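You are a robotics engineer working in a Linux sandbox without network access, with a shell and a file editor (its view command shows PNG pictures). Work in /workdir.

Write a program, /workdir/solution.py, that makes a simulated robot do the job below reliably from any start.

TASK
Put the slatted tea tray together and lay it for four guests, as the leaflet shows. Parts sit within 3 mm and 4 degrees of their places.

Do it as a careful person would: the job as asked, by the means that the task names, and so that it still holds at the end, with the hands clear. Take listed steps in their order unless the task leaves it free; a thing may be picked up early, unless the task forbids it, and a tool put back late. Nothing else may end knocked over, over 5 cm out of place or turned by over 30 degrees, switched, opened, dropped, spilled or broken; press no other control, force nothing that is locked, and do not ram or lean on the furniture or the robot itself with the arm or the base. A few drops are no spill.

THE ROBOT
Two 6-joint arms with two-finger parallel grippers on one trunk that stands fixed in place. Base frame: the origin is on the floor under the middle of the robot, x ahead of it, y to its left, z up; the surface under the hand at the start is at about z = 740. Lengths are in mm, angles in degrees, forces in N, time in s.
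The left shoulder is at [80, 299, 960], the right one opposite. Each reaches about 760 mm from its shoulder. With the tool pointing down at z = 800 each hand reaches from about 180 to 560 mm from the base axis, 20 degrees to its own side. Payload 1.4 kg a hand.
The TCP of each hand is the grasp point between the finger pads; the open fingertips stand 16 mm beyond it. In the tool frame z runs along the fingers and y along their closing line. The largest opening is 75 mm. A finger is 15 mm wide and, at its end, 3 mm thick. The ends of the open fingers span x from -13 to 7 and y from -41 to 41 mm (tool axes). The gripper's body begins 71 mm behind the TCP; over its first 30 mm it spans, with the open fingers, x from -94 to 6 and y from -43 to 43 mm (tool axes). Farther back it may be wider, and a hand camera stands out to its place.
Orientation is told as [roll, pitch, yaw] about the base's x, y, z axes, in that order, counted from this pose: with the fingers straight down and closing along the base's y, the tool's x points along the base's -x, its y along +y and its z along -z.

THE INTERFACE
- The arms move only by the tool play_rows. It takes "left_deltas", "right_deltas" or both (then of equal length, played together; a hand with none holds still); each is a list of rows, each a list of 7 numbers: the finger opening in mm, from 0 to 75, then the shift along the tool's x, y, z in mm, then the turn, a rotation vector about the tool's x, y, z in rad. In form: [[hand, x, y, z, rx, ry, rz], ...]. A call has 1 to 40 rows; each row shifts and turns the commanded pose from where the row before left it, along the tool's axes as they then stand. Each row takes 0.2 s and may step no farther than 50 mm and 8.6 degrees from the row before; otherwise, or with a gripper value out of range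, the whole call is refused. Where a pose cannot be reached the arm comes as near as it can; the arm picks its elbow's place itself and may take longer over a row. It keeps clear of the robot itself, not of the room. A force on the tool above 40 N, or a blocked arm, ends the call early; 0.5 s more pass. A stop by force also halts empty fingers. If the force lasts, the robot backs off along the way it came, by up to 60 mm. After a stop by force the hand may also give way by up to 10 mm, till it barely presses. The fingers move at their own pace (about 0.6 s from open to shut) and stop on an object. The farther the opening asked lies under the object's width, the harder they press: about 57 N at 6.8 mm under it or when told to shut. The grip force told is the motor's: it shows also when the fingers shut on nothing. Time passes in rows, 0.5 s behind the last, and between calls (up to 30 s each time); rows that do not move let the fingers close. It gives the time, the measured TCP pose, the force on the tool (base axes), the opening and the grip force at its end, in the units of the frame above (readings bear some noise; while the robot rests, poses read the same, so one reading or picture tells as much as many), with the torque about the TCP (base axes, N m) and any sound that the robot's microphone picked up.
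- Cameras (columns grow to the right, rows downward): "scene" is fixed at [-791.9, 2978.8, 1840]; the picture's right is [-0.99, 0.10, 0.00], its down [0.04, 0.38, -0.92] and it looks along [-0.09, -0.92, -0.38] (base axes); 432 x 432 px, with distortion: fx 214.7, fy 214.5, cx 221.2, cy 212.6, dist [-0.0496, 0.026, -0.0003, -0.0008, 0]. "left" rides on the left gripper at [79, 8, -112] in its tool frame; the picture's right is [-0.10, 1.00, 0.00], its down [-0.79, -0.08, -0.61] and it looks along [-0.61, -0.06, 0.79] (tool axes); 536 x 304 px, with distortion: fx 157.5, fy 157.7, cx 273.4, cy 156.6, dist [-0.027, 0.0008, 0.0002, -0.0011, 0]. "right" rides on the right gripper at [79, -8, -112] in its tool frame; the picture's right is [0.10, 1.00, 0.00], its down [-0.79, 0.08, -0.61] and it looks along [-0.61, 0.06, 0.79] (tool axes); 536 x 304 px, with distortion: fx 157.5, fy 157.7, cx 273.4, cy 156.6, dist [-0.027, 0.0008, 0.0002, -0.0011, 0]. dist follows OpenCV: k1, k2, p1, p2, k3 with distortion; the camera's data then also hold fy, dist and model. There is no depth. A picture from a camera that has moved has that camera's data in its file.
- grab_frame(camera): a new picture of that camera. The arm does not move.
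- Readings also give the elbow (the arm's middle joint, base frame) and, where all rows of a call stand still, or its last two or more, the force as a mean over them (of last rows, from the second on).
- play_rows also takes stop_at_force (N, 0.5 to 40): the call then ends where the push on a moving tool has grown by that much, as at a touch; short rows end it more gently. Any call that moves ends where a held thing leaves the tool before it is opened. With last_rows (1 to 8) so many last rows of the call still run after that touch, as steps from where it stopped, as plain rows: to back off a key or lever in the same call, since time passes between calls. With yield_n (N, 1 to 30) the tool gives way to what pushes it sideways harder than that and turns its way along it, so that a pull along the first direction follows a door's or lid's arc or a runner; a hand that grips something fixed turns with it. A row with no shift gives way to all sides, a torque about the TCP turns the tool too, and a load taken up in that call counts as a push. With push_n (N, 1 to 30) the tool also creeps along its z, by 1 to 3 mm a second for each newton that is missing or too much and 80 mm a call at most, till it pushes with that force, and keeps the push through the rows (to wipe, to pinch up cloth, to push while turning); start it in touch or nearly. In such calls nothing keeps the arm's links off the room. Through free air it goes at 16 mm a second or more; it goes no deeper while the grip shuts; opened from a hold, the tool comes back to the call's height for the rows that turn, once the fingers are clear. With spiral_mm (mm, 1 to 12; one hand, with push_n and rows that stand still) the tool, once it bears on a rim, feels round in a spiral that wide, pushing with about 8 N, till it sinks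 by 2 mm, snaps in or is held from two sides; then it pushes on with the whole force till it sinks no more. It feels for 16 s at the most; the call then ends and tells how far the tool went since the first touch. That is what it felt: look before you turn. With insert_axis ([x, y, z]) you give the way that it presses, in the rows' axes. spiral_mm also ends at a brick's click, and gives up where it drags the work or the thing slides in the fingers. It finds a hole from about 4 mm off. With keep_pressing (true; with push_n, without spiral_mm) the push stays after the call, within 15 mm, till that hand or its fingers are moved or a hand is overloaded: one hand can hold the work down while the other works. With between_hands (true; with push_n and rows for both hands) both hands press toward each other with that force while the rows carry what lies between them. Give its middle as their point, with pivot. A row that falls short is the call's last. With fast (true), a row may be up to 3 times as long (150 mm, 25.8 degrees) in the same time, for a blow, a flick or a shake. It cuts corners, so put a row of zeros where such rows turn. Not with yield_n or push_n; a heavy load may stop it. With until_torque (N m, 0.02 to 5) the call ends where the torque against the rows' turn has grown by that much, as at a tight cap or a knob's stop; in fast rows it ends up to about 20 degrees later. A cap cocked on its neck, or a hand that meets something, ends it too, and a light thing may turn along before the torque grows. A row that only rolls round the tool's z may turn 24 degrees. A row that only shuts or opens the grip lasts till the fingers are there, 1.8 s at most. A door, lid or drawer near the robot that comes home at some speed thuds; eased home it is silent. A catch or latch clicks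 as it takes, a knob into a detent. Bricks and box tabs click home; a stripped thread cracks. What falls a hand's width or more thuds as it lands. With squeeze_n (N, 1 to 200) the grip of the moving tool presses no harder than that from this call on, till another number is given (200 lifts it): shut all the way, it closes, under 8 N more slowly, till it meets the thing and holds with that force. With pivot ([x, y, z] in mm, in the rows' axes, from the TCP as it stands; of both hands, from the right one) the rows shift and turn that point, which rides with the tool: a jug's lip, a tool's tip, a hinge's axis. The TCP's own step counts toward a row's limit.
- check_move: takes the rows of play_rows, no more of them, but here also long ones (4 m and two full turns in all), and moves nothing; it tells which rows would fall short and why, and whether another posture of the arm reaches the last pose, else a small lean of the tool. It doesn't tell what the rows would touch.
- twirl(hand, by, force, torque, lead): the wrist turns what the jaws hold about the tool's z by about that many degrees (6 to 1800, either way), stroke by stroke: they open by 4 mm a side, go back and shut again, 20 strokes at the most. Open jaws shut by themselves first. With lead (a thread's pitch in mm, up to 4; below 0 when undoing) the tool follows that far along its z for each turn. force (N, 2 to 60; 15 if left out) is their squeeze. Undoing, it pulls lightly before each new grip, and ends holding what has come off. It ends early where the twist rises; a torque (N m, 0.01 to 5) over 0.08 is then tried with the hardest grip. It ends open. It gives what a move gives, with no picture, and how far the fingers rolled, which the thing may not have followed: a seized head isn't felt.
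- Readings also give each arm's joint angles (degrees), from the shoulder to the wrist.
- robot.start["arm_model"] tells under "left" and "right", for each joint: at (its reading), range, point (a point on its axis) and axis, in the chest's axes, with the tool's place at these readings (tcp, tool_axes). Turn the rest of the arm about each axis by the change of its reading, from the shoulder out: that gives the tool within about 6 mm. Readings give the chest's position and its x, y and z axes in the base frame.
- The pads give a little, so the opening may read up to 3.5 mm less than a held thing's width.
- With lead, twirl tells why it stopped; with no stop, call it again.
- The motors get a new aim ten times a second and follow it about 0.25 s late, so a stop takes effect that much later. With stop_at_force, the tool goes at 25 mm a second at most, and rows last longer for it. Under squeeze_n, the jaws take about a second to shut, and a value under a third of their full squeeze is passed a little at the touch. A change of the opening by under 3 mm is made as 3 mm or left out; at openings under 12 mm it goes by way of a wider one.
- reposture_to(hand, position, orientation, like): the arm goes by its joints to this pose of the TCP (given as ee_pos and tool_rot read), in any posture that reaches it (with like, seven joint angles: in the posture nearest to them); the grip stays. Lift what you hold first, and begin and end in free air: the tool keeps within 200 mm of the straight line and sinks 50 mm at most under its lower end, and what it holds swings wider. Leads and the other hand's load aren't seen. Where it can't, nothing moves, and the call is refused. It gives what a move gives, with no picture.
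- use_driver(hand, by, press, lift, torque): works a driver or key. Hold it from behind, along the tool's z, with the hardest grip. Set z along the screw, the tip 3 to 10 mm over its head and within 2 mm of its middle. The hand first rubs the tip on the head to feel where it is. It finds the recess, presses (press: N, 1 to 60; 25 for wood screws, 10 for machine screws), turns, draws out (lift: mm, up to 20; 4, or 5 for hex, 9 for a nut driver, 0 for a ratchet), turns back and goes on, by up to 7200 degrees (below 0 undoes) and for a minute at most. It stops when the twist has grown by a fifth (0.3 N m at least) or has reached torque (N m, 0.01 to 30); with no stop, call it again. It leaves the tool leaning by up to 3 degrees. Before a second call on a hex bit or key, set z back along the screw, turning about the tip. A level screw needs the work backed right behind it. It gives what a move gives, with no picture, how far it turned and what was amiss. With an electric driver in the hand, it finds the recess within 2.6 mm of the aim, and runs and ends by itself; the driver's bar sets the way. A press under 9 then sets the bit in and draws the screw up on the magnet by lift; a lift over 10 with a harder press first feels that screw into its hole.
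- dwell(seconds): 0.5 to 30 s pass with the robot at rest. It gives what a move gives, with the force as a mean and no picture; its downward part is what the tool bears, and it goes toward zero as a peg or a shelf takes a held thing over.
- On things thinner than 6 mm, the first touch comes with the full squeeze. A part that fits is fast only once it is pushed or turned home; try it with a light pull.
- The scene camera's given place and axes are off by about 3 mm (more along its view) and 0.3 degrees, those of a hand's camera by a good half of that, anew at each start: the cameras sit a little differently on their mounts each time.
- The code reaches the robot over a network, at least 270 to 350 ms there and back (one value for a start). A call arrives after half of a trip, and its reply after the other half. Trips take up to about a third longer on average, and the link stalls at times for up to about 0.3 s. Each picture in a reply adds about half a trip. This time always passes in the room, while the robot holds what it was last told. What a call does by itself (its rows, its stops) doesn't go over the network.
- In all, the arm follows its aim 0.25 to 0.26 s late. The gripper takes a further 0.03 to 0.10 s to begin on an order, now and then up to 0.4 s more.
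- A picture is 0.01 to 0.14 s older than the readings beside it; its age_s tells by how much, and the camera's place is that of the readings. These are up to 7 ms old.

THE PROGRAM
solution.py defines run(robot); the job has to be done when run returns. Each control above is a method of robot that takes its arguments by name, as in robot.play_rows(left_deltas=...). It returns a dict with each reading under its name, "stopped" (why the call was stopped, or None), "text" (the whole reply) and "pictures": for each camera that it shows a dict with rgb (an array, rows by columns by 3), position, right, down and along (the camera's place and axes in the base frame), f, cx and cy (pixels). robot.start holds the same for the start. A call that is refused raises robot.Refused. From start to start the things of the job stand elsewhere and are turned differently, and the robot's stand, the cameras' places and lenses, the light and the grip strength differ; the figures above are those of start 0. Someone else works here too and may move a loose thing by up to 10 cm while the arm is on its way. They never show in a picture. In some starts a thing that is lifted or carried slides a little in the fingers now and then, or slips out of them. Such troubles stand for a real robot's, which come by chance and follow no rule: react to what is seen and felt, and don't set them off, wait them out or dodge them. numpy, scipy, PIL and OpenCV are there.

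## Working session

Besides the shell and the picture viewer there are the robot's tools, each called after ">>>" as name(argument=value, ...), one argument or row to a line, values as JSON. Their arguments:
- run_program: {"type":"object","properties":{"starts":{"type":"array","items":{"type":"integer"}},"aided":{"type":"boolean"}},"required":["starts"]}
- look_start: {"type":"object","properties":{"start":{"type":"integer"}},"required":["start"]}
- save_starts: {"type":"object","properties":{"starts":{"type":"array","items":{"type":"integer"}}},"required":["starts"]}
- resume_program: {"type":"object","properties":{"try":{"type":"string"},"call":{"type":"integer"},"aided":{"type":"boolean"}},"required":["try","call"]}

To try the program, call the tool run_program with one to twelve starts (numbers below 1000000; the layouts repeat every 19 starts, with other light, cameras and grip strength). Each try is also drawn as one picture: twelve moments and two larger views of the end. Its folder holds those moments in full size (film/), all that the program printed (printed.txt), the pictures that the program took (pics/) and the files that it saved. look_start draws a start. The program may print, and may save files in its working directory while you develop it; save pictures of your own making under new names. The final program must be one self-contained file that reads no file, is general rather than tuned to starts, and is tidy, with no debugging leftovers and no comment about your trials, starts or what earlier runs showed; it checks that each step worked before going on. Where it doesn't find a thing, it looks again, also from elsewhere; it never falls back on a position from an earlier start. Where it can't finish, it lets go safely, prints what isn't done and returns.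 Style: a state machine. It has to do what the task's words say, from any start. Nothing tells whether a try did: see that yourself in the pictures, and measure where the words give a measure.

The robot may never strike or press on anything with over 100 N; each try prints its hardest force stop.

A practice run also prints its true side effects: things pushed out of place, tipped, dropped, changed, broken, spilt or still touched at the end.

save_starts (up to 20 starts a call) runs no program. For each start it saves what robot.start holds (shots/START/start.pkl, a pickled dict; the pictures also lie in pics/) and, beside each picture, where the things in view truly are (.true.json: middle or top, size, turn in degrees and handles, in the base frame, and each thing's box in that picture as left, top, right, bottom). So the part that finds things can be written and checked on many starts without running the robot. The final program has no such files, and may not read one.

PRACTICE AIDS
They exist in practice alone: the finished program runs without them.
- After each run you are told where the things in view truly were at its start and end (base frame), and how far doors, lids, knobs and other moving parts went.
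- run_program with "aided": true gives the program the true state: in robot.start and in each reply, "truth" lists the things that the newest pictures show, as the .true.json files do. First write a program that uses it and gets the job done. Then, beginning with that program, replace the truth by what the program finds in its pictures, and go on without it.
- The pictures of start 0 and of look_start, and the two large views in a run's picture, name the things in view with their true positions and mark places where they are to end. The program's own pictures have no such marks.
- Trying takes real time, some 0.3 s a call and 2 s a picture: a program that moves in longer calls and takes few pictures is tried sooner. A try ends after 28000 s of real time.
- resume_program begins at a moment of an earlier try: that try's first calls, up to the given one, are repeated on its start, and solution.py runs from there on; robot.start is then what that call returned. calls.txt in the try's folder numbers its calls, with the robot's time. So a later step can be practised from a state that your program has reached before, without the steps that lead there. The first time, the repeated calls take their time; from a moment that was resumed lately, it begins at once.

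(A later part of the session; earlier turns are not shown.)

View /workdir/v/a.png

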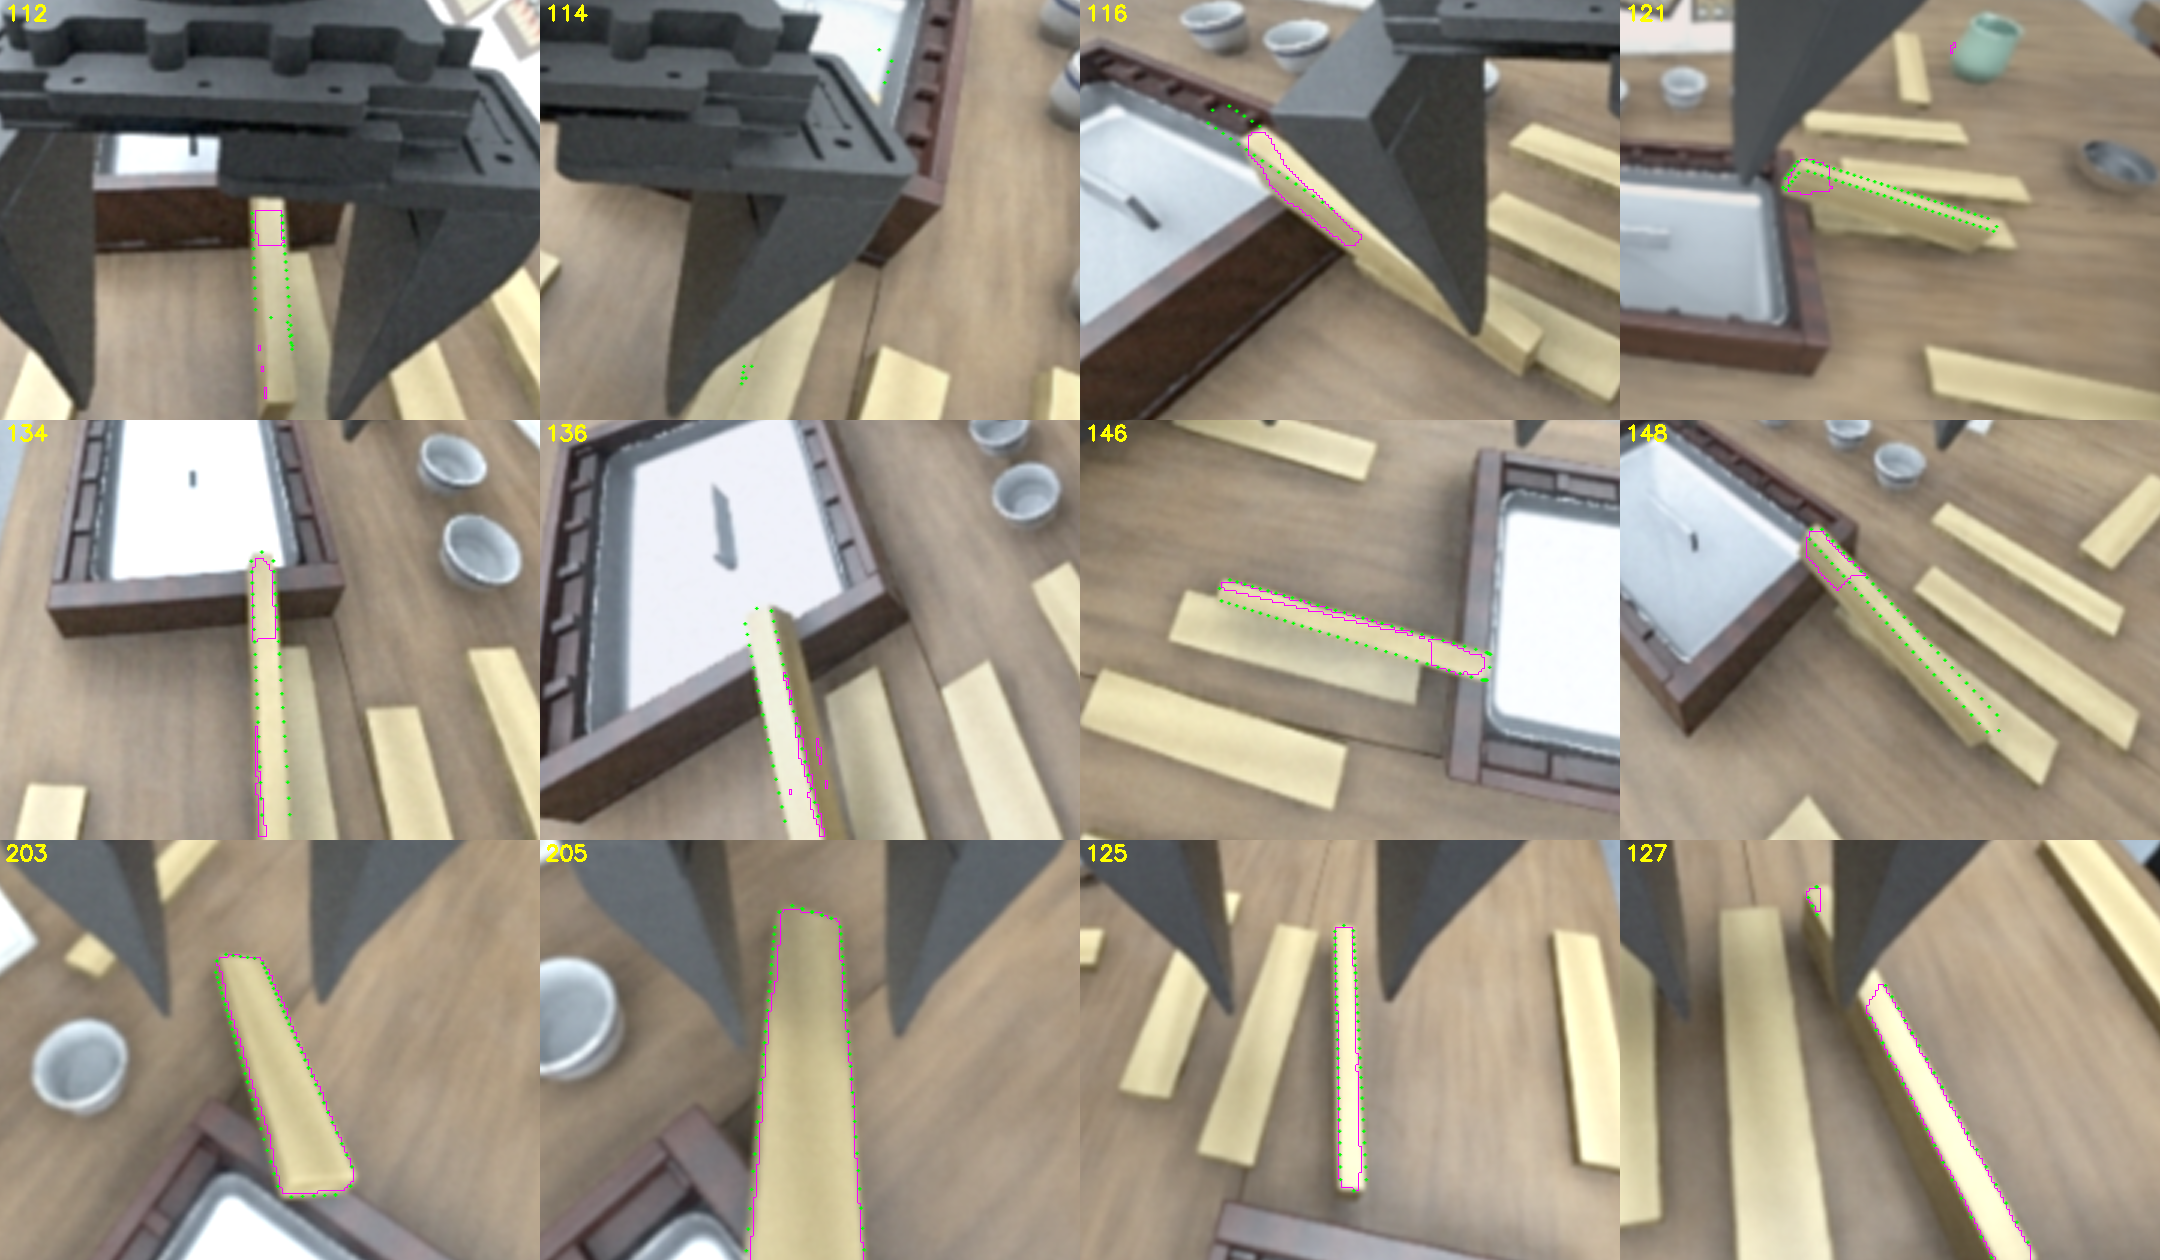

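```bash
cd /workdir && wc -l src/* && cat src/g_job.py
```

```text
   100 src/a_geometry.py
   328 src/b_shapes.py
   242 src/c_vision.py
   213 src/d_arm.py
   469 src/e_world.py
   311 src/f_planner.py
   401 src/g_job.py
    69 src/z_dev.py
    12 src/zz_drop.txt
  2145 total

# --------------------------------------------------------------------------------------------------------------- job

PATIENCE = 450


class Goal:
    """A place that the leaflet gives for a part, in the axes of what it sits on. From `entry` above it the way down is
    narrow, and `play` is how closely the part has to be lined up there."""

    def __init__(self, name, shape, base, place, entry, play):
        self.name, self.shape, self.base, self.place, self.entry, self.play = name, shape, base, place, entry, play
        self.gap = 2.5 if shape is SLAT and base else 4.5
        self.part, self.tries, self.done = None, 0, False

    @property
    def pose(self):
        return self.place if self.base is None else self.base.pose @ self.place

    def misses(self, part):
        """How far a part is off sideways, in height, in turn and in lean."""
        off = inverse(self.pose) @ part.pose
        return length(off[:2, 3]), off[2, 3], abs(wrap(heading(off), self.shape.period)) if self.shape.period else 0.0, lean(off)

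    def is_met_by(self, part, allowance=0.0):
        if part.lost:
            return False
        aside, above, turned, leaning = self.misses(part)
        within = min(2.7, (2.5 if self.entry > 10 else 1.8) + 0.2 * self.tries + allowance)
        return aside < within and turned < within + 0.7 and abs(above) < 3 and leaning < 4


def on_table(shape, spot):
    return Goal("table", shape, None, spot, 8, 3.0)


def leaflet_steps(world):
    frame, top = world.frame, FRAME.height
    (teapot,), (pitcher,) = world.of(TEAPOT), world.of(PITCHER)
    return [Goal("drip pan", PAN, frame, flat(0, 0, FRAME.floor), 19, 1.2),
            *[Goal(f"slat {i + 1}", SLAT, frame, flat(40 * i - 100, 0, FRAME.ledge_top), 16, 0.7) for i in range(6)],
            Goal("pitcher", PITCHER, frame, flat(60, 35, top, 180), 7, 0.9),
            Goal("teapot", TEAPOT, frame, flat(-60, 35, top), 7, 0.9),
            Goal("sieve", SIEVE, pitcher, flat(0, 0, PITCHER.height - SIEVE.plug), 18, 0.9),
            Goal("lid", LID, teapot, flat(0, 0, TEAPOT.height - LID.plug), 13, 0.8),
            *[Goal(f"cup {i + 1}", CUP, frame, flat(62 * i - 93, -47, top), 7, 1.0) for i in range(4)]]


class Job:
    """The state machine: each state is a method that returns the next one."""

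    def __init__(self, robot):
        self.robot, self.hands = robot, [Hand(robot, "left"), Hand(robot, "right")]
        self.world = World(self.hands)
        self.goals = leaflet_steps(self.world)
        self.hand, self.parked = self.hands[0], set()
        self.goal = self.stop = self.part = self.grips = self.grip = self.turn = None
        self.banned, self.searches = [], 0

    def run(self):
        state, patience = self.survey, PATIENCE
        while state and patience > -10:
            patience -= 1
            try:
                state = state() if patience else self.give_up
            except Trouble as trouble:
                print(f"{state.__name__}: {trouble}")
                state = self.recover if patience > 0 and state not in (self.give_up, self.finish) else self.give_up
                patience = patience if state == self.recover else min(patience, 0)
        undone = [goal.name for goal in self.goals if not goal.done]
        print("Not done: " + ", ".join(undone) if undone else "The tray is laid.")

    # ---- states

    def survey(self):
        for hand in self.hands:
            hand.anchor(hand.q)
            self.world.look(hand, self.robot.start["pictures"][hand.side])
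        for hand in self.hands:
            self.sweep(hand, 480, (-40, -5, 30, 65))
        for spin in (-70, 70) if not self.world.frame.lost else ():
            self.view(self.world.frame.pose[:3, 3], 270, spin)
        return self.choose

    def choose(self):
        """Take the first step that is not done, and the part for it that is easiest to get."""
        goal = next((goal for goal in self.goals if not goal.done), None)
        if goal is None:
            return self.inspect
        if goal is not self.goal:
            self.goal, self.banned, self.searches = goal, [], 0
        taken = [other.part for other in self.goals if other.done]
        parts = [part for part in self.world.of(goal.shape) if part not in taken and not part.lost]
        if goal.base.lost or not parts:
            return self.search
        for other, part in product(self.goals, parts):
            if other.shape is goal.shape and not other.done and other.is_met_by(part):
                self.settle(other, part)
                return self.choose
        if goal.tries > 7:
            return self.give_up
        target = goal.pose
        plans = {part: Planner(self.world, part).plan(target, self.banned) for part in parts}
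        self.part = min(plans, key=lambda part: plans[part].cost - 1000 * part.astray - 40 * (part is self.part))
        plan, load = plans[self.part], self.world.load_on(self.part)
        if load:
            self.part, plan = load, Planner(self.world, load).plan(load.pose, self.banned, direct=False)
        if plan.cost == np.inf:
            print(f"no way to take the {self.part.shape.name} to its place")
            self.part.misses += 1
            return self.search
        _, hand, self.grips, self.grip, spot = plan
        self.stop = None if spot is None else goal if spot is target else on_table(self.part.shape, spot)
        self.use(hand)
        return self.reach

    def search(self):
        """Look for what is missing, which may have fallen over: first where it was last, then all round."""
        self.searches += 1
        if self.searches > 8:
            return self.give_up
        wanted = [part.shape for part in (self.goal, self.goal.base, self.part) if part]
        lost = [part for part in self.world.parts if part.lost and part.shape in wanted]
        for part, spin in product(lost, (0, 60, -60)):
            if part.local is not None and (part.lost or part.astray and part.hits < 2):
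                self.view(part.middle, 170 + 30 * (self.searches % 4), spin + 7 * self.searches, fallen=part.shape)
        for hand in self.hands:
            missing = [part.shape for part in lost if part.lost]
            if missing or not lost:
                bearings = np.arange(-70, 95, 32) + 5 * self.searches
                self.sweep(hand, (230, 430, 620)[self.searches % 3], bearings, missing[0] if missing else None)
        return self.choose

    def reach(self):
        """Bring the open hand over the part and make sure that the part is still there."""
        hand, part, grips = self.hand, self.part, self.grips
        planner, planned = Planner(self.world, part), part.pose
        hand.opening = planner.pick_opening(grips)
        expected = planner.pick_costs(hand, grips, part.resting, hand.opening)[self.grip]
        self.banned.append((hand, grips, self.grip))
        hand.follow(Planner(self.world).route(hand, raised(self.grasp_pose(), self.entry() + 40)))
        for _ in range(2):
            self.world.check_heading(hand, self.world.look(hand), part)
            if part.in_view or part.lost:
                break
            hand.rise(25)
        else:
            part.misses += 1
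        if part.lost or differ(part.shape, planned, part.pose, 15, 12):
            self.banned.pop()
            return self.choose
        costs = Planner(self.world, part).pick_costs(hand, grips, part.resting, hand.opening)
        if costs[self.grip] == np.inf or costs[self.grip] > expected + 30 and len(self.banned) < 3:
            return self.choose
        return self.grasp

    def grasp(self):
        hand, part, grips, world = self.hand, self.part, self.grips, self.world
        if not self.line_up(lambda: raised(self.grasp_pose(), self.entry()), 2.0, 4):
            raise Trouble(f"the {part.shape.name} is not where it was")
        self.line_up(self.grasp_pose, 1.5, 4)
        hand.fingers(0, squeeze_n=grips.squeeze)
        if not self.holds():
            raise Trouble(f"the fingers closed to {hand.width} mm on the {part.shape.name}")
        self.banned.pop()
        for goal in self.goals:
            goal.done &= goal.part is not part
        world.attach(part, hand)
        part.misses = 0
        world.blur(part, (1, 1.5, 0.7, 1, 1, 1.5))
        give = difference(grips.approach[self.grip], grips.held[self.grip])
        options = [inverse(nudge(give * share)) @ part.local for share in (1, 0.66, 0.33, 0)]
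        hand.rise(max(35, self.goal.entry + 15), 40)
        if length(give) > 1:
            part.local = options[0]
            world.find_in_hand(hand, hand.picture(), part, options)
            world.blur(part, LOOSE / 2)
        return self.carry

    def carry(self):
        """Bring the part over its next stop, unless it has come to sit so in the fingers that it cannot go there."""
        hand, part, stop = self.hand, self.part, self.stop
        self.world.look(hand)
        self.check_hold()
        if stop is None or stop.base and (stop.base.lost or lean(part.local @ self.grips.held[self.grip]) > 15):
            return self.put_aside
        planner, held = Planner(self.world, part), part.local
        self.turn = planner.turn_for(hand, stop.pose, self.grips.release)
        if self.turn is None:
            return self.put_aside
        hand.follow(planner.route(hand, raised(self.place_pose(), stop.entry + (32 if part.shape is PAN else 18))), 110)
        self.world.blur(part, (1, 0.2, 1, 0.3, 1.5, 0.3))
        self.world.look(hand)
        self.check_hold()
        if stop.base and stop.base.lost or differ(part.shape, held, part.local, 12, 10):
            return self.carry
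        return self.set_down if stop.base else self.set_aside

    def put_aside(self):
        """Find a spot on the table for a held part that cannot go to its place as it is held."""
        spot = Planner(self.world, self.part).spot_for(self.hand, self.grips.release)
        if spot is None:
            return self.give_up
        self.stop = on_table(self.part.shape, spot)
        return self.carry

    def set_aside(self):
        """Lower the part onto the table; one that has to be let go leaning tips upright by itself."""
        hand = self.hand
        self.line_up(lambda: raised(self.place_pose(), self.stop.entry), self.stop.play, 3)
        self.check_hold()
        if not hand.held_up:
            hand.shift(raised(self.place_pose(), -3.5), 14, learn=False)
            self.world.look(hand)
        if lean(self.stop.pose) < 3:
            return self.let_go
        self.world.drop(self.part)
        hand.fingers(self.grips.release)
        hand.shift(raised(hand.pose @ flat(0, 0, -25), 5), 20, learn=False)
        hand.rise(50)
        return self.search

    def set_down(self):
        """Line the part up just over its place and lower it, until it is seen to sit there."""
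        hand, part, stop = self.hand, self.part, self.stop
        stop.tries += 1
        for attempt in range(5):
            steady = self.line_up(lambda: raised(self.place_pose(), stop.entry), stop.play, 6)
            self.check_hold()
            if hand.held_up:
                hand.rise(30, 30)
                break
            if not steady:
                raise Trouble(f"the {part.shape.name} or its place has shifted")
            hand.shift(raised(self.place_pose(), -3.5), 14, learn=False)
            self.world.look(hand)
            if stop.entry > 10 and stop.misses(part)[1] > stop.gap:
                self.feel_in()
            aside, above, turned, _ = stop.misses(part)
            if above < stop.gap and aside < max(stop.play, 1.3) + 0.15 * attempt + (stop.entry > 10) and turned < 1.5 + stop.play:
                return self.let_go
            if attempt == 4 and aside < 4 and above < 12:
                return self.let_go
            hand.rise(stop.entry + 6, 30)
            self.world.look(hand)
        self.banned.append((hand, self.grips, self.grip))
        return self.put_aside

    def let_go(self):
        hand, part, stop = self.hand, self.part, self.stop
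        sits = stop.misses(part)[1] < stop.gap and not hand.held_up
        self.world.attach(part, stop.base)
        self.world.blur(part, (0.8, 0.8, 1.5, 1.5, 1.5, 1) if sits else LOOSE)
        if stop.entry < 10 or sits and part.shape is not SLAT:
            self.world.seat(part, stop.place[2, 3])
        hand.fingers(self.grips.release)
        hand.rise(self.grips.entry + 8, 30)
        return self.check

    def check(self):
        """Look at the part that was let go from two heights and, if that leaves a doubt, from the sides."""
        hand, part, stop = self.hand, self.part, self.stop
        hand.opening = WIDE_OPEN
        for height in (10, 35):
            hand.rise(height)
            self.world.check_heading(hand, self.world.look(hand), part)
        for spin in (40, -40):
            if not part.in_view or stop.base and not stop.is_met_by(part):
                self.view(stop.pose[:3, 3], 190, spin)
        return self.choose

    def inspect(self):
        """Look the finished tray over, and go back to whatever has shifted."""
        for x in (-50, 50):
            self.view(apply(self.world.frame.pose, np.array([[x, 0, FRAME.height]]))[0], 220)
        for goal in self.goals:
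            goal.done = goal.shape in (PAN, SLAT) or goal.is_met_by(goal.part, 0.5)
        return self.finish if all(goal.done for goal in self.goals) else self.choose

    def finish(self):
        for hand in self.hands:
            self.park(hand)

    def recover(self):
        """After trouble: carry on with a part that is still held, or else open the hand, back off and look again."""
        hand, part = self.hand, self.part
        carried = part and part.parent is hand
        if carried and self.holds():
            self.world.blur(part, LOOSE / 2)
            hand.back_off(20)
            return self.carry
        if carried:
            self.world.drop(part)
            self.searches = 0
        if hand.opening < WIDE_OPEN:
            hand.fingers(hand.opening or self.grips.opening)
        hand.back_off(np.clip(TABLE + 200 - hand.pose[2, 3], 0, 70))
        hand.opening = WIDE_OPEN
        if carried:
            return self.search
        self.world.look(hand)
        return self.choose

    def give_up(self):
        """Set down what is held, open the hand and move clear."""
        if self.part and self.part.parent is self.hand:
            self.lay_down()
        return self.finish

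    # ---- what the states are made of

    def grasp_pose(self):
        return self.part.resting @ self.grips.approach[self.grip]

    def entry(self):
        return self.grips.entry + 22 * (10 < lean(self.part.pose) and isinstance(self.grips, Grips))

    def place_pose(self):
        return self.stop.pose @ self.turn @ inverse(self.part.local)

    def holds(self):
        return -6 < self.hand.width - self.grips.width < (12 if self.grips.least_cost else 3.5) and self.hand.width > 2

    def check_hold(self):
        if not self.holds():
            raise Trouble(f"the {self.part.shape.name} has left the fingers")

    def settle(self, goal, part):
        goal.part, goal.done, part.covered = part, True, part.shape is PAN
        self.world.attach(part, goal.base)
        self.world.seat(part, goal.place[2, 3])

    def line_up(self, target, play, tries):
        """Move to a pose that the pictures keep correcting; each correction is made on a short way down from above,
        since the joints stick in very small steps. Returns whether the part stayed in its place."""
        hand, first = self.hand, target()
        for attempt in range(tries):
            if attempt:
                hand.shift(raised(target(), 8), 40, learn=False)
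            hand.shift(target(), 25 if attempt else 40)
            self.world.look(hand)
            if hand.held_up or self.part.lost or length(target()[:3, 3] - first[:3, 3]) > 12:
                return False
            off = target() @ inverse(hand.pose)
            ends = apply(hand.pose, np.zeros((1, 3))) if self.part.parent is not hand else apply(self.part.pose, sole(self.part.shape))
            if length((apply(off, ends) - ends)[:, :2]).max() < play and abs((apply(off, ends) - ends)[:, 2].mean()) < 2:
                break
        return True

    def feel_in(self):
        """Slide a part that has caught on an edge round its place, bearing lightly on it, so that it drops in."""
        hand, angle = self.hand, np.radians(np.arange(0, 720, 45))
        radius = 3.5 * np.sin(angle / 4) ** 0.5
        way = [flat(r * np.cos(a), r * np.sin(a), -5) @ self.place_pose() for r, a in zip(radius, angle)]
        hand.follow(hand.joints_for(np.array(way + [raised(self.place_pose(), -3)]))[0], 10, learn=False)
        self.world.blur(self.part, (0.7, 0.3, 0.7, 0.5, 2, 0.5))
        self.world.blur(self.stop.base, (1, 1, 0, 0, 0, 0.5))
        self.world.look(hand)

    def lay_down(self):
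        """Lower the held part, as it is, onto whatever is under it, and let it go."""
        hand, part = self.hand, self.part
        gap = -Planner(self.world, part).depths(apply(part.pose, part.shape.surface), 0)[0]
        hand.shift(raised(hand.pose, -gap - 1), 25, learn=False)
        self.world.drop(part)
        hand.fingers(self.grips.release)
        hand.rise(self.grips.entry + 20, 30)

    def use(self, hand):
        """Make room for one arm by parking the other."""
        for other in self.hands:
            if other is not hand:
                self.park(other)
        self.hand = hand
        self.parked.discard(hand)

    def park(self, hand):
        if hand not in self.parked:
            self.hand, hand.opening = hand, WIDE_OPEN
            hand.follow(Planner(self.world).route(hand, flat(205, 510 * hand.sign, 1000, 55 * hand.sign) @ pose(R=DOWN)), 200)
            self.parked.add(hand)

    def view(self, point, height, spin=0.0, hands=None, fallen=None):
        """Look at a point with the nearest hand that can."""
        planner = Planner(self.world)
        for hand in hands or sorted(self.hands, key=lambda hand: length(point - hand.shoulder)):
            tool = planner.viewpoint(hand, point, height, spin)
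            if tool is not None:
                self.use(hand)
                hand.opening = WIDE_OPEN
                hand.follow(planner.route(hand, tool), 200)
                return self.world.look(hand, fallen=fallen)

    def sweep(self, hand, radius, bearings, fallen=None):
        for bearing in bearings:
            point = turn(2, hand.sign * bearing) @ (radius, 0, TABLE - hand.shoulder[2]) + hand.shoulder
            self.view(point, 330, hands=[hand], fallen=fallen)


def run(robot):
    Job(robot).run()
```

```bash
cd /workdir && cat src/f_planner.py
```

```text
# ----------------------------------------------------------------------------------------------------------- planner

FINGERTIP = 16.0
TILTS = (-30, -20, -10, 0, 10, 20, 30, 38, 45, 50, 54, 58, 61)
ALL_ROUND = np.arange(0, 360, 15)
STAGING_COST = 30.0
TRUNK = ((160, 400, 885), (120, 380, 1030))
GUARDED = np.array([(x, y, -71.0) for x in (-94, 6) for y in (-43, 43)] + [(6.5, y, FINGERTIP) for y in (-41, 41)])
GUARD_FRONT = np.array([177] * 4 + [165] * 2)


class Grips:
    """A family of ways to hold a shape, as tool poses in its axes; those of one kind differ only by its symmetry.

    The pads touch the shape at the height `contact`, `depth` above the fingertips. Lifted by `entry` they are clear of it.
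    With a skew (twist, roll, shift) the hand comes in at another pose, and the part gives way as the fingers close.
    """

    def __init__(self, shape, width, opening, contact, depth, squeeze, headings, offsets=(0,), skews=((0, 0, 0),),
                 tilts=TILTS, cost=0.0):
        self.width, self.opening, self.release, self.squeeze = width, opening, width + (2 if shape is SLAT else 9), squeeze
        self.entry, self.least_cost = shape.height - contact + depth + 7, cost
        yaw, tilt, offset, skew = (grid.ravel() for grid in np.meshgrid(headings, tilts, offsets, range(len(skews))))
        twist, roll, shift = np.array(skews, float)[skew].T
        dip = np.maximum(0, depth * np.cos(np.radians(tilt)) + 5.5 * np.abs(np.sin(np.radians(tilt))) - depth)
        spot = flat(0, 0, contact + dip, yaw) @ flat(offset, 0, 0)
        tool = pose(R=turn(1, -tilt) @ DOWN) @ flat(0, 0, depth - FINGERTIP)
        held, approach = spot @ tool, spot @ flat(0, shift, 0, twist) @ pose(R=turn(0, roll)) @ tool
        closed, wide = (np.vstack([Gripper(sign).cloud(gap) for sign in (-1, 1)]) for gap in (width + 9, opening))
        tips = apply(approach, wide[wide[:, 2] > 10])[..., 2].min(1)
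        approach = raised(approach, np.where(roll != 0, 0.3 - tips, 0))

        def clear(T, cloud, lifts):
            points = np.vstack([apply(raised(T, lift), cloud) for lift in lifts])
            return shape.distance(points[points[:, 2] < shape.height + 3]).min(initial=9) > 2

        fits = np.array([clear(a, closed, (0, 12, 24)) and clear(b, wide, (0, 12, 24)) for a, b in zip(held, approach)])
        self.held, self.approach = held[fits], approach[fits]
        self.cost = (cost + 0.35 * np.abs(tilt) + 0.008 * tilt ** 2 + 0.2 * np.abs(offset) + 0.2 * np.maximum(offset, 0)
                     + 0.5 * np.abs(twist) + 0.3 * np.abs(shift))[fits]
        kinds = np.c_[yaw % (shape.period or 1), tilt, offset][fits]
        _, self.samples, self.kind = np.unique(kinds, axis=0, return_index=True, return_inverse=True)

    def best_of_kind(self, costs):
        best = np.full(len(self.samples), np.inf)
        np.minimum.at(best, self.kind, costs)
        return best[self.kind]


class Pinches:
    """Ways to hold a part that has fallen over: from all round some lines through it, each the y axis of a pose."""
    least_cost = 50.0

    def __init__(self, shape, width, opening, squeeze, lines):
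        self.width, self.opening, self.release, self.squeeze = width, opening, opening, squeeze
        self.entry = 50
        tilt, depth = (grid.ravel() for grid in np.meshgrid(np.arange(0, 360, 12), (4, 9)))
        held = (lines[:, None] @ pose(R=turn(1, tilt)) @ flat(0, 0, depth - FINGERTIP)).reshape(-1, 4, 4)
        cloud = Gripper(1).cloud(width + 12)
        fits = shape.distance(apply(held, cloud[cloud[:, 2] > -80])).min(1) > 2
        self.held = self.approach = held[fits]
        self.cost = (self.least_cost + 0.6 * np.maximum(0, 140 - lean(held)) + np.tile(9 - depth, len(lines)))[fits]


def either_way(*angles):
    return sorted({(base + sign * angle) % 360 for base in (0, 180) for sign in (-1, 1) for angle in angles})


# The first family of each shape is the one to set it in its place with; the others only fetch it from an awkward spot.
GRIPS = {
    PAN: [Grips(PAN, 6, 30, 17, 8, 45, (0, 180), (-16, 0))],
    SLAT: [Grips(SLAT, 30, 46, 10, 6, 40, (90, 270), (-60, -30, 0, 25, 50)),
           Grips(SLAT, 30, 46, 10, 6, 40, (90, 270), (-45, 0, 45), [(0, r, s * r) for r in (-10, 10) for s in (0, -0.45)],
                 (-20, 0, 20), 25),
           Grips(SLAT, 30, 62, 10, 6, 40, (90, 270), (-62, -30, 0), [(t, 0, 0) for t in (-30, -15, 15, 30)], TILTS[3:11], 20)],
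    TEAPOT: [Grips(TEAPOT, 57, 75, 20, 10, 25, either_way(0, 15, 30, 40, 48, 55, 62)),
             Grips(TEAPOT, 42, 58, 52, 7, 30, ALL_ROUND, tilts=TILTS[3:], cost=15),
             Grips(TEAPOT, 7.5, 36, 36, 12, 45, (0, 180), (-46,), [(t, 0, 0) for t in (-20, -10, 0, 10, 20)], TILTS[3:], 20)],
    PITCHER: [Grips(PITCHER, 56, 75, 22, 10, 25, either_way(0, 15, 30, 45, 60)),
              Grips(PITCHER, 50, 70, 54, 8, 30, either_way(0, 15, 30, 45, 60), tilts=TILTS[7:], cost=10)],
    SIEVE: [Grips(SIEVE, 58, 75, 24.5, 8, 15, ALL_ROUND)],
    LID: [Grips(LID, 12, 34, 23.5, 6, 18, ALL_ROUND)],
    CUP: [Grips(CUP, 47.5, 75, 30.5, 11, 16, ALL_ROUND),
          Grips(CUP, 47.5, 75, 30.5, 7, 16, ALL_ROUND, tilts=TILTS[8:], cost=10)]}
UPWARDS = pose(R=turn(0, np.array([90, -90])))
PINCHES = {
    PAN: [],
    SLAT: [Pinches(SLAT, 12, 34, 40, np.vstack([flat(x, y, 6) @ UPWARDS for x in (-9, 9) for y in (-25, 0, 25)]))],
    TEAPOT: [Pinches(TEAPOT, 57, 75, 25, np.vstack([flat(0, 0, 20, ALL_ROUND), flat(0, 0, 28.5, ALL_ROUND[::3]) @ UPWARDS[0]]))],
    PITCHER: [Pinches(PITCHER, 56, 75, 25, flat(0, 0, 22, ALL_ROUND))],
    SIEVE: [Pinches(SIEVE, 57, 75, 15, flat(0, 0, 21, ALL_ROUND)), Pinches(SIEVE, 36, 56, 15, flat(0, 0, 7, ALL_ROUND))],
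    LID: [Pinches(LID, 42, 64, 15, flat(0, 0, 9, ALL_ROUND)), Pinches(LID, 31, 56, 15, flat(0, 0, 3, ALL_ROUND))],
    CUP: [Pinches(CUP, 47, 75, 16, flat(0, 0, 29, ALL_ROUND)), Pinches(CUP, 43, 70, 16, flat(0, 0, 17, ALL_ROUND))]}


def sole(shape):
    """A sparse grid over the shape's footprint."""
    return np.unique(((shape.skin / 8).round() * 8).clip(shape.skin.min(0), shape.skin.max(0)) * (1, 1, 0), axis=0)


def symmetries(shape):
    return flat(0, 0, 0, np.arange(0, 360, shape.period or 10))


def grown(heights, margin):
    return cv2.dilate(heights, cv2.getStructuringElement(cv2.MORPH_ELLIPSE, (2 * margin // GRID + 1,) * 2))


def trunk_margin(hand, q):
    """How far the gripper stays out of the zone in which the robot guards its trunk."""
    x, y, z = np.moveaxis(apply(hand.forward(q), GUARDED), -1, 0)
    return np.maximum.reduce([x - GUARD_FRONT, np.abs(y) - 420, z - 897]).min(-1)


class Plan(NamedTuple):
    """How to take a part, and the pose to leave it in: its place, a spot on the table, or none that is known yet."""
    cost: float = np.inf
    hand: Hand = None
    grips: Grips = None
    grip: int = 0
    spot: np.ndarray = None


def cheapest(*plans):
    return min(plans, key=lambda plan: plan.cost)


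class Planner:
    """Chooses grips and routes over a height map of the table, from which the part in question is left out."""

    def __init__(self, world, part=None):
        self.world, self.part = world, part
        parts, trunk = relief(other for other in world.known() if part is None or part not in (other, other.parent)), relief(())
        for x, y, z in TRUNK:
            rows, columns = cells_under(np.array([(x, -y), (x, y)]), GRID)
            trunk[:rows[0], columns[0]:columns[1]] = z
        leaflet = cv2.resize(world.leaflet(), parts.shape[::-1], interpolation=cv2.INTER_NEAREST) + TABLE
        self.tops = {margin: np.maximum(leaflet, grown(np.maximum(parts, trunk), margin)) for margin in (0, 4, 10, 20)}
        self.tops["passing"] = np.maximum.reduce([grown(parts, 20) + 18, grown(trunk, 8), leaflet])
        self.tops["tall"] = cv2.dilate(np.maximum(trunk, leaflet), np.ones((31, 31))) + 10

    def depths(self, points, *margins):
        """How deep the points reach under the things on the table, when these are grown by each margin."""
        cells = cells_under(points, GRID)
        return [(self.tops[margin][cells] - points[..., 2]).max(-1) for margin in margins]

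    def reach_costs(self, hand, tools):
        """How near each pose takes the arm to the ends of its joints, or to where the robot guards its trunk."""
        q, margin = hand.joints_for(tools)
        above, upper_margin = hand.joints_for(raised(tools, GRIPS[self.part.shape][0].entry + 15))
        margin = np.minimum.reduce([margin, upper_margin + 1, trunk_margin(hand, q) + 2, trunk_margin(hand, above) + 2])
        stretched = np.maximum(0, 38 - np.minimum(q, above)[..., 2])
        return np.where(margin > 3, 0.6 * np.maximum(0, 25 - margin) + 4 * np.maximum(0, 13 - margin) + 8 * stretched, np.inf)

    def costs(self, hand, tools, opening):
        """What speaks against each tool pose: the arm's limits, and things close to the gripper."""
        costs = self.reach_costs(hand, tools)
        near = np.flatnonzero(costs < np.inf)
        cloud = hand.gripper.cloud(opening)
        tips, body = (apply(tools[near], cloud[which]) for which in (cloud[:, 2] > -12, cloud[:, 2] <= -12))
        if self.part.shape is SLAT and opening < GRIPS[SLAT][0].opening:
            tips[..., 2] += 10 * (tips[..., 2] > TABLE + 25)
        (touch, close, loose), (hit, beside) = self.depths(tips, 0, 4, 10), self.depths(body, 10, 20)
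        costs[near] += np.where((touch > 0) | (hit > -4), np.inf,
                                25 * (close > 0) + 6 * (loose > 0) + 2 * np.maximum(0, hit + 12) + 5 * (beside > -10))
        return costs

    def pick_opening(self, grips):
        in_pocket = self.part.shape is SLAT and TABLE + FRAME.ledge_top - 8 < self.part.pose[2, 3] < TABLE + FRAME.height - 3
        return grips.release + 1 if in_pocket and lean(self.part.pose) < 15 else grips.opening

    def pick_costs(self, hand, grips, at, opening):
        costs = self.costs(hand, at @ grips.approach, opening) + grips.cost
        if isinstance(grips, Pinches):
            costs += 80 * np.abs((at @ grips.held)[:, 2, 1]) + 0.2 * (180 - lean(at @ grips.held))
        elif grips.least_cost:
            swung = apply(at @ grips.approach @ inverse(grips.held), sole(self.part.shape)) * (1, 1, 0) + at[2, 3] * UP
            costs += 40 * (self.depths(swung, 4)[0] > 3)
        return costs

    def place_costs(self, hand, grips, at):
        """For each grip, the cost of the best way to set the part down at a pose with it."""
        return grips.best_of_kind(self.costs(hand, at @ grips.held, grips.release))

    def picks(self, grips, banned):
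        """For each hand, the cost of taking the part with each grip."""
        picks = {hand: self.pick_costs(hand, grips, self.part.resting, self.pick_opening(grips)) for hand in self.world.hands}
        for hand, family, grip in banned:
            picks[hand][grip if family is grips else []] += 60
        return picks

    def plan(self, target, banned=(), direct=True):
        leaning = lean(self.part.pose)
        best = self.plan_upright(target, banned, direct) if leaning < 45 else Plan()
        for grips in PINCHES[self.part.shape] if best.cost == np.inf and leaning > 10 else ():
            best = cheapest(best, *(Plan(costs.min(), hand, grips, costs.argmin()) for hand, costs in self.picks(grips, banned).items()))
        return best

    def plan_upright(self, target, banned, direct):
        families, hands, best = GRIPS[self.part.shape], self.world.hands, Plan()
        main = families[0]
        places = {hand: self.place_costs(hand, main, target) + main.cost + 60 * (lean(main.held) < 149) for hand in hands}
        onward = min((costs + main.cost).min() for costs in places.values())
        for grips in families:
            if grips.least_cost + STAGING_COST * (grips is not main) > best.cost:
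                continue
            picks = self.picks(grips, banned)
            for hand in hands if grips is main and direct else ():
                costs = picks[hand] + places[hand]
                best = cheapest(best, Plan(costs.min(), hand, grips, costs.argmin(), target))
            for hand in hands:
                if picks[hand].min() + STAGING_COST + onward < best.cost:
                    best = cheapest(best, self.staging(hand, grips, picks[hand], places))
        return best

    def free_spots(self):
        """Poses at which the part would stand on bare table, well clear of the others."""
        shape, world = self.part.shape, self.world
        x, y, z = world.cells[::3, ::3][world.work_area()[::3, ::3]].T
        spots = flat(x[:, None], y[:, None], z[:, None], np.arange(0, shape.period or 1, 30)).reshape(-1, 4, 4)
        footprint = apply(spots, sole(shape)[::1 + len(sole(shape)) // 100])
        return spots[(self.depths(footprint, 20)[0] < 1) & world.work_area()[cells_under(footprint, CELL)].all(-1)]

    def staging(self, hand, grips, picks, places):
        """The best plan that leaves the part on the table, from where some hand can take it on to the target."""
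        main, spots, best = GRIPS[self.part.shape][0], self.free_spots(), Plan()
        if not len(spots):
            return best
        rough, onward = np.full((2, len(spots)), np.inf)
        for k in np.argsort(picks)[:6]:
            tools = spots[:, None] @ grips.held[grips.kind == grips.kind[k]][::1 if self.part.shape.period else 3]
            rough = np.minimum(rough, picks[k] + self.reach_costs(hand, tools).min(1))
        for other, costs in places.items():
            costs = costs + main.cost
            for k in np.argsort(costs + 0.01 * np.cos(np.arange(len(costs))))[:6]:
                onward = np.minimum(onward, costs[k] + self.reach_costs(other, spots @ main.held[k]))
        haul = 0.03 * length(spots[:, :2, 3] - self.part.pose[:2, 3])
        rough += onward + haul + STAGING_COST
        for tried, i in enumerate(np.argsort(rough)[:200]):
            if rough[i] >= best.cost or tried > 30 and best.cost < np.inf:
                break
            there = picks + self.place_costs(hand, grips, spots[i])
            rest = min((self.pick_costs(other, main, spots[i], main.opening) + costs).min() for other, costs in places.items())
            best = cheapest(best, Plan(there.min() + rest + haul[i] + STAGING_COST, hand, grips, there.argmin(), spots[i]))
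        return best

    def spot_for(self, hand, opening):
        """A pose on the table for the held part: upright or, where the tool cannot lean so far, as nearly upright as it can be."""
        shape, held, best = self.part.shape, inverse(self.part.local), (np.inf, None)
        spots = self.free_spots()
        if not shape.period == 360:
            spots = (spots[:, None] @ symmetries(shape)[::1 if shape.period else 3]).reshape(-1, 4, 4)
        for left in np.unique(np.maximum(0, 180 - lean(held) - np.array([61, 53, 45, 35]))) if len(spots) else ():
            attitude = nudge(np.r_[0, 0, 0, unit(np.cross(held[:3, 2], -UP)) * left])
            x, y, _ = attitude[:3, :3] @ shape.middle
            poses = spots @ flat(-x, -y, -apply(attitude, shape.extremes)[:, 2].min()) @ attitude
            costs = self.costs(hand, poses @ held, opening) + 2 * left + 0.03 * length(poses[:, :2, 3] - self.part.pose[:2, 3])
            best = min(best, (costs.min(), poses[costs.argmin()]), key=lambda option: option[0])
        return best[1]

    def turn_for(self, hand, target, opening):
        """The turn of the held part, among those that look alike, with which it is best set down; None if there is none."""
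        turns = symmetries(self.part.shape)
        tools = target @ turns @ inverse(self.part.local)
        costs = self.costs(hand, tools, opening) + 0.02 * np.abs(hand.joints_for(tools)[0][:, 5])
        return turns[costs.argmin()] if costs.min() < np.inf else None

    def viewpoint(self, hand, point, height, spin=0.0):
        """The tool pose from which the camera best sees a point from about this height; None if there is none."""
        towards = np.degrees(np.arctan2(*(point - hand.shoulder)[1::-1]))
        tilt, swerve, rise = (grid.ravel() for grid in np.meshgrid(np.arange(-20, 51, 10), (-30, 0, 30), (0, 40, 80)))
        R = turn(2, towards + spin + swerve) @ turn(1, -tilt) @ DOWN
        ray = R @ unit(np.array([-0.3, 0, 1]))
        tools = pose(point + ray * ((height + rise) / ray[:, 2])[:, None] - R @ hand.mount[:3, 3], R)
        clear = self.depths(apply(tools, hand.gripper.cloud(WIDE_OPEN)), 20)[0] < -20
        costs = np.where(clear & (hand.joints_for(tools)[1] > 15), np.abs(tilt) + np.abs(swerve) + 0.5 * rise, np.inf)
        return tools[costs.argmin()] if costs.min() < np.inf else None

    def route(self, hand, target):
        """Joint readings that lead to a tool pose: up, across as low as is safe for a load that may swing, and down."""
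        def joints(T):
            return hand.joints_for(T)[0].clip(LOWEST + 2, HIGHEST - 2)

        points = hand.gripper.cloud(hand.opening or hand.width)
        if self.part is not None and self.part.parent is hand:
            load = apply(self.part.local, np.vstack([sole(self.part.shape), self.part.shape.extremes]))
            points = np.vstack([points, load, *apply(pose(R=turn(1, np.array([-15, 15]))), load)])
        end, distance, best = joints(target), length(target[:3, 3] - hand.pose[:3, 3]), (np.inf, None)
        share = np.linspace(0, 1, 3 + int(np.abs(end - hand.q).max() / 1.5 + distance / 20))
        direct = hand.pose_at(hand.q + share[:, None] * (end - hand.q))
        inward = unit((hand.shoulder - direct[:, :3, 3]) * (1, 1, 0)) * np.sin(np.pi * share)[:, None] ** 0.7
        for bow, bearing in ((0, 0), (50, 0), (50, 180), (60, 90), (60, 270), (110, 0), (110, 180), (130, 90), (130, 270)):
            if 0.5 * bow >= best[0]:
                break
            base, lift = pose(bow * inward @ turn(2, bearing)) @ direct, np.zeros(len(share))
            for _ in range(5):
                way = joints(raised(base, lift))
                lacking, near = self.depths(apply(hand.pose_at(way), points), "passing", "tall")
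                lacking = np.maximum(lacking, 20.0 * (trunk_margin(hand, way) < 1))
                if lacking.max() < 3:
                    break
                lift = np.maximum(lift, lift + lacking)
                lift = np.minimum(np.maximum.accumulate(lift), np.maximum.accumulate(lift[::-1])[::-1])
            cost = lift.max() + 0.5 * bow + 150 * (near > 0).mean()
            if lacking.max() < 10 and cost < best[0]:
                up, down = (joints(raised(base[i], lift[i] * np.linspace(0, 1, 5))) for i in (0, -1))
                best = cost, np.vstack([up[1:], way, down[::-1]])
        if best[1] is None:
            raise Trouble("there is no clear way")
        return best[1]
```

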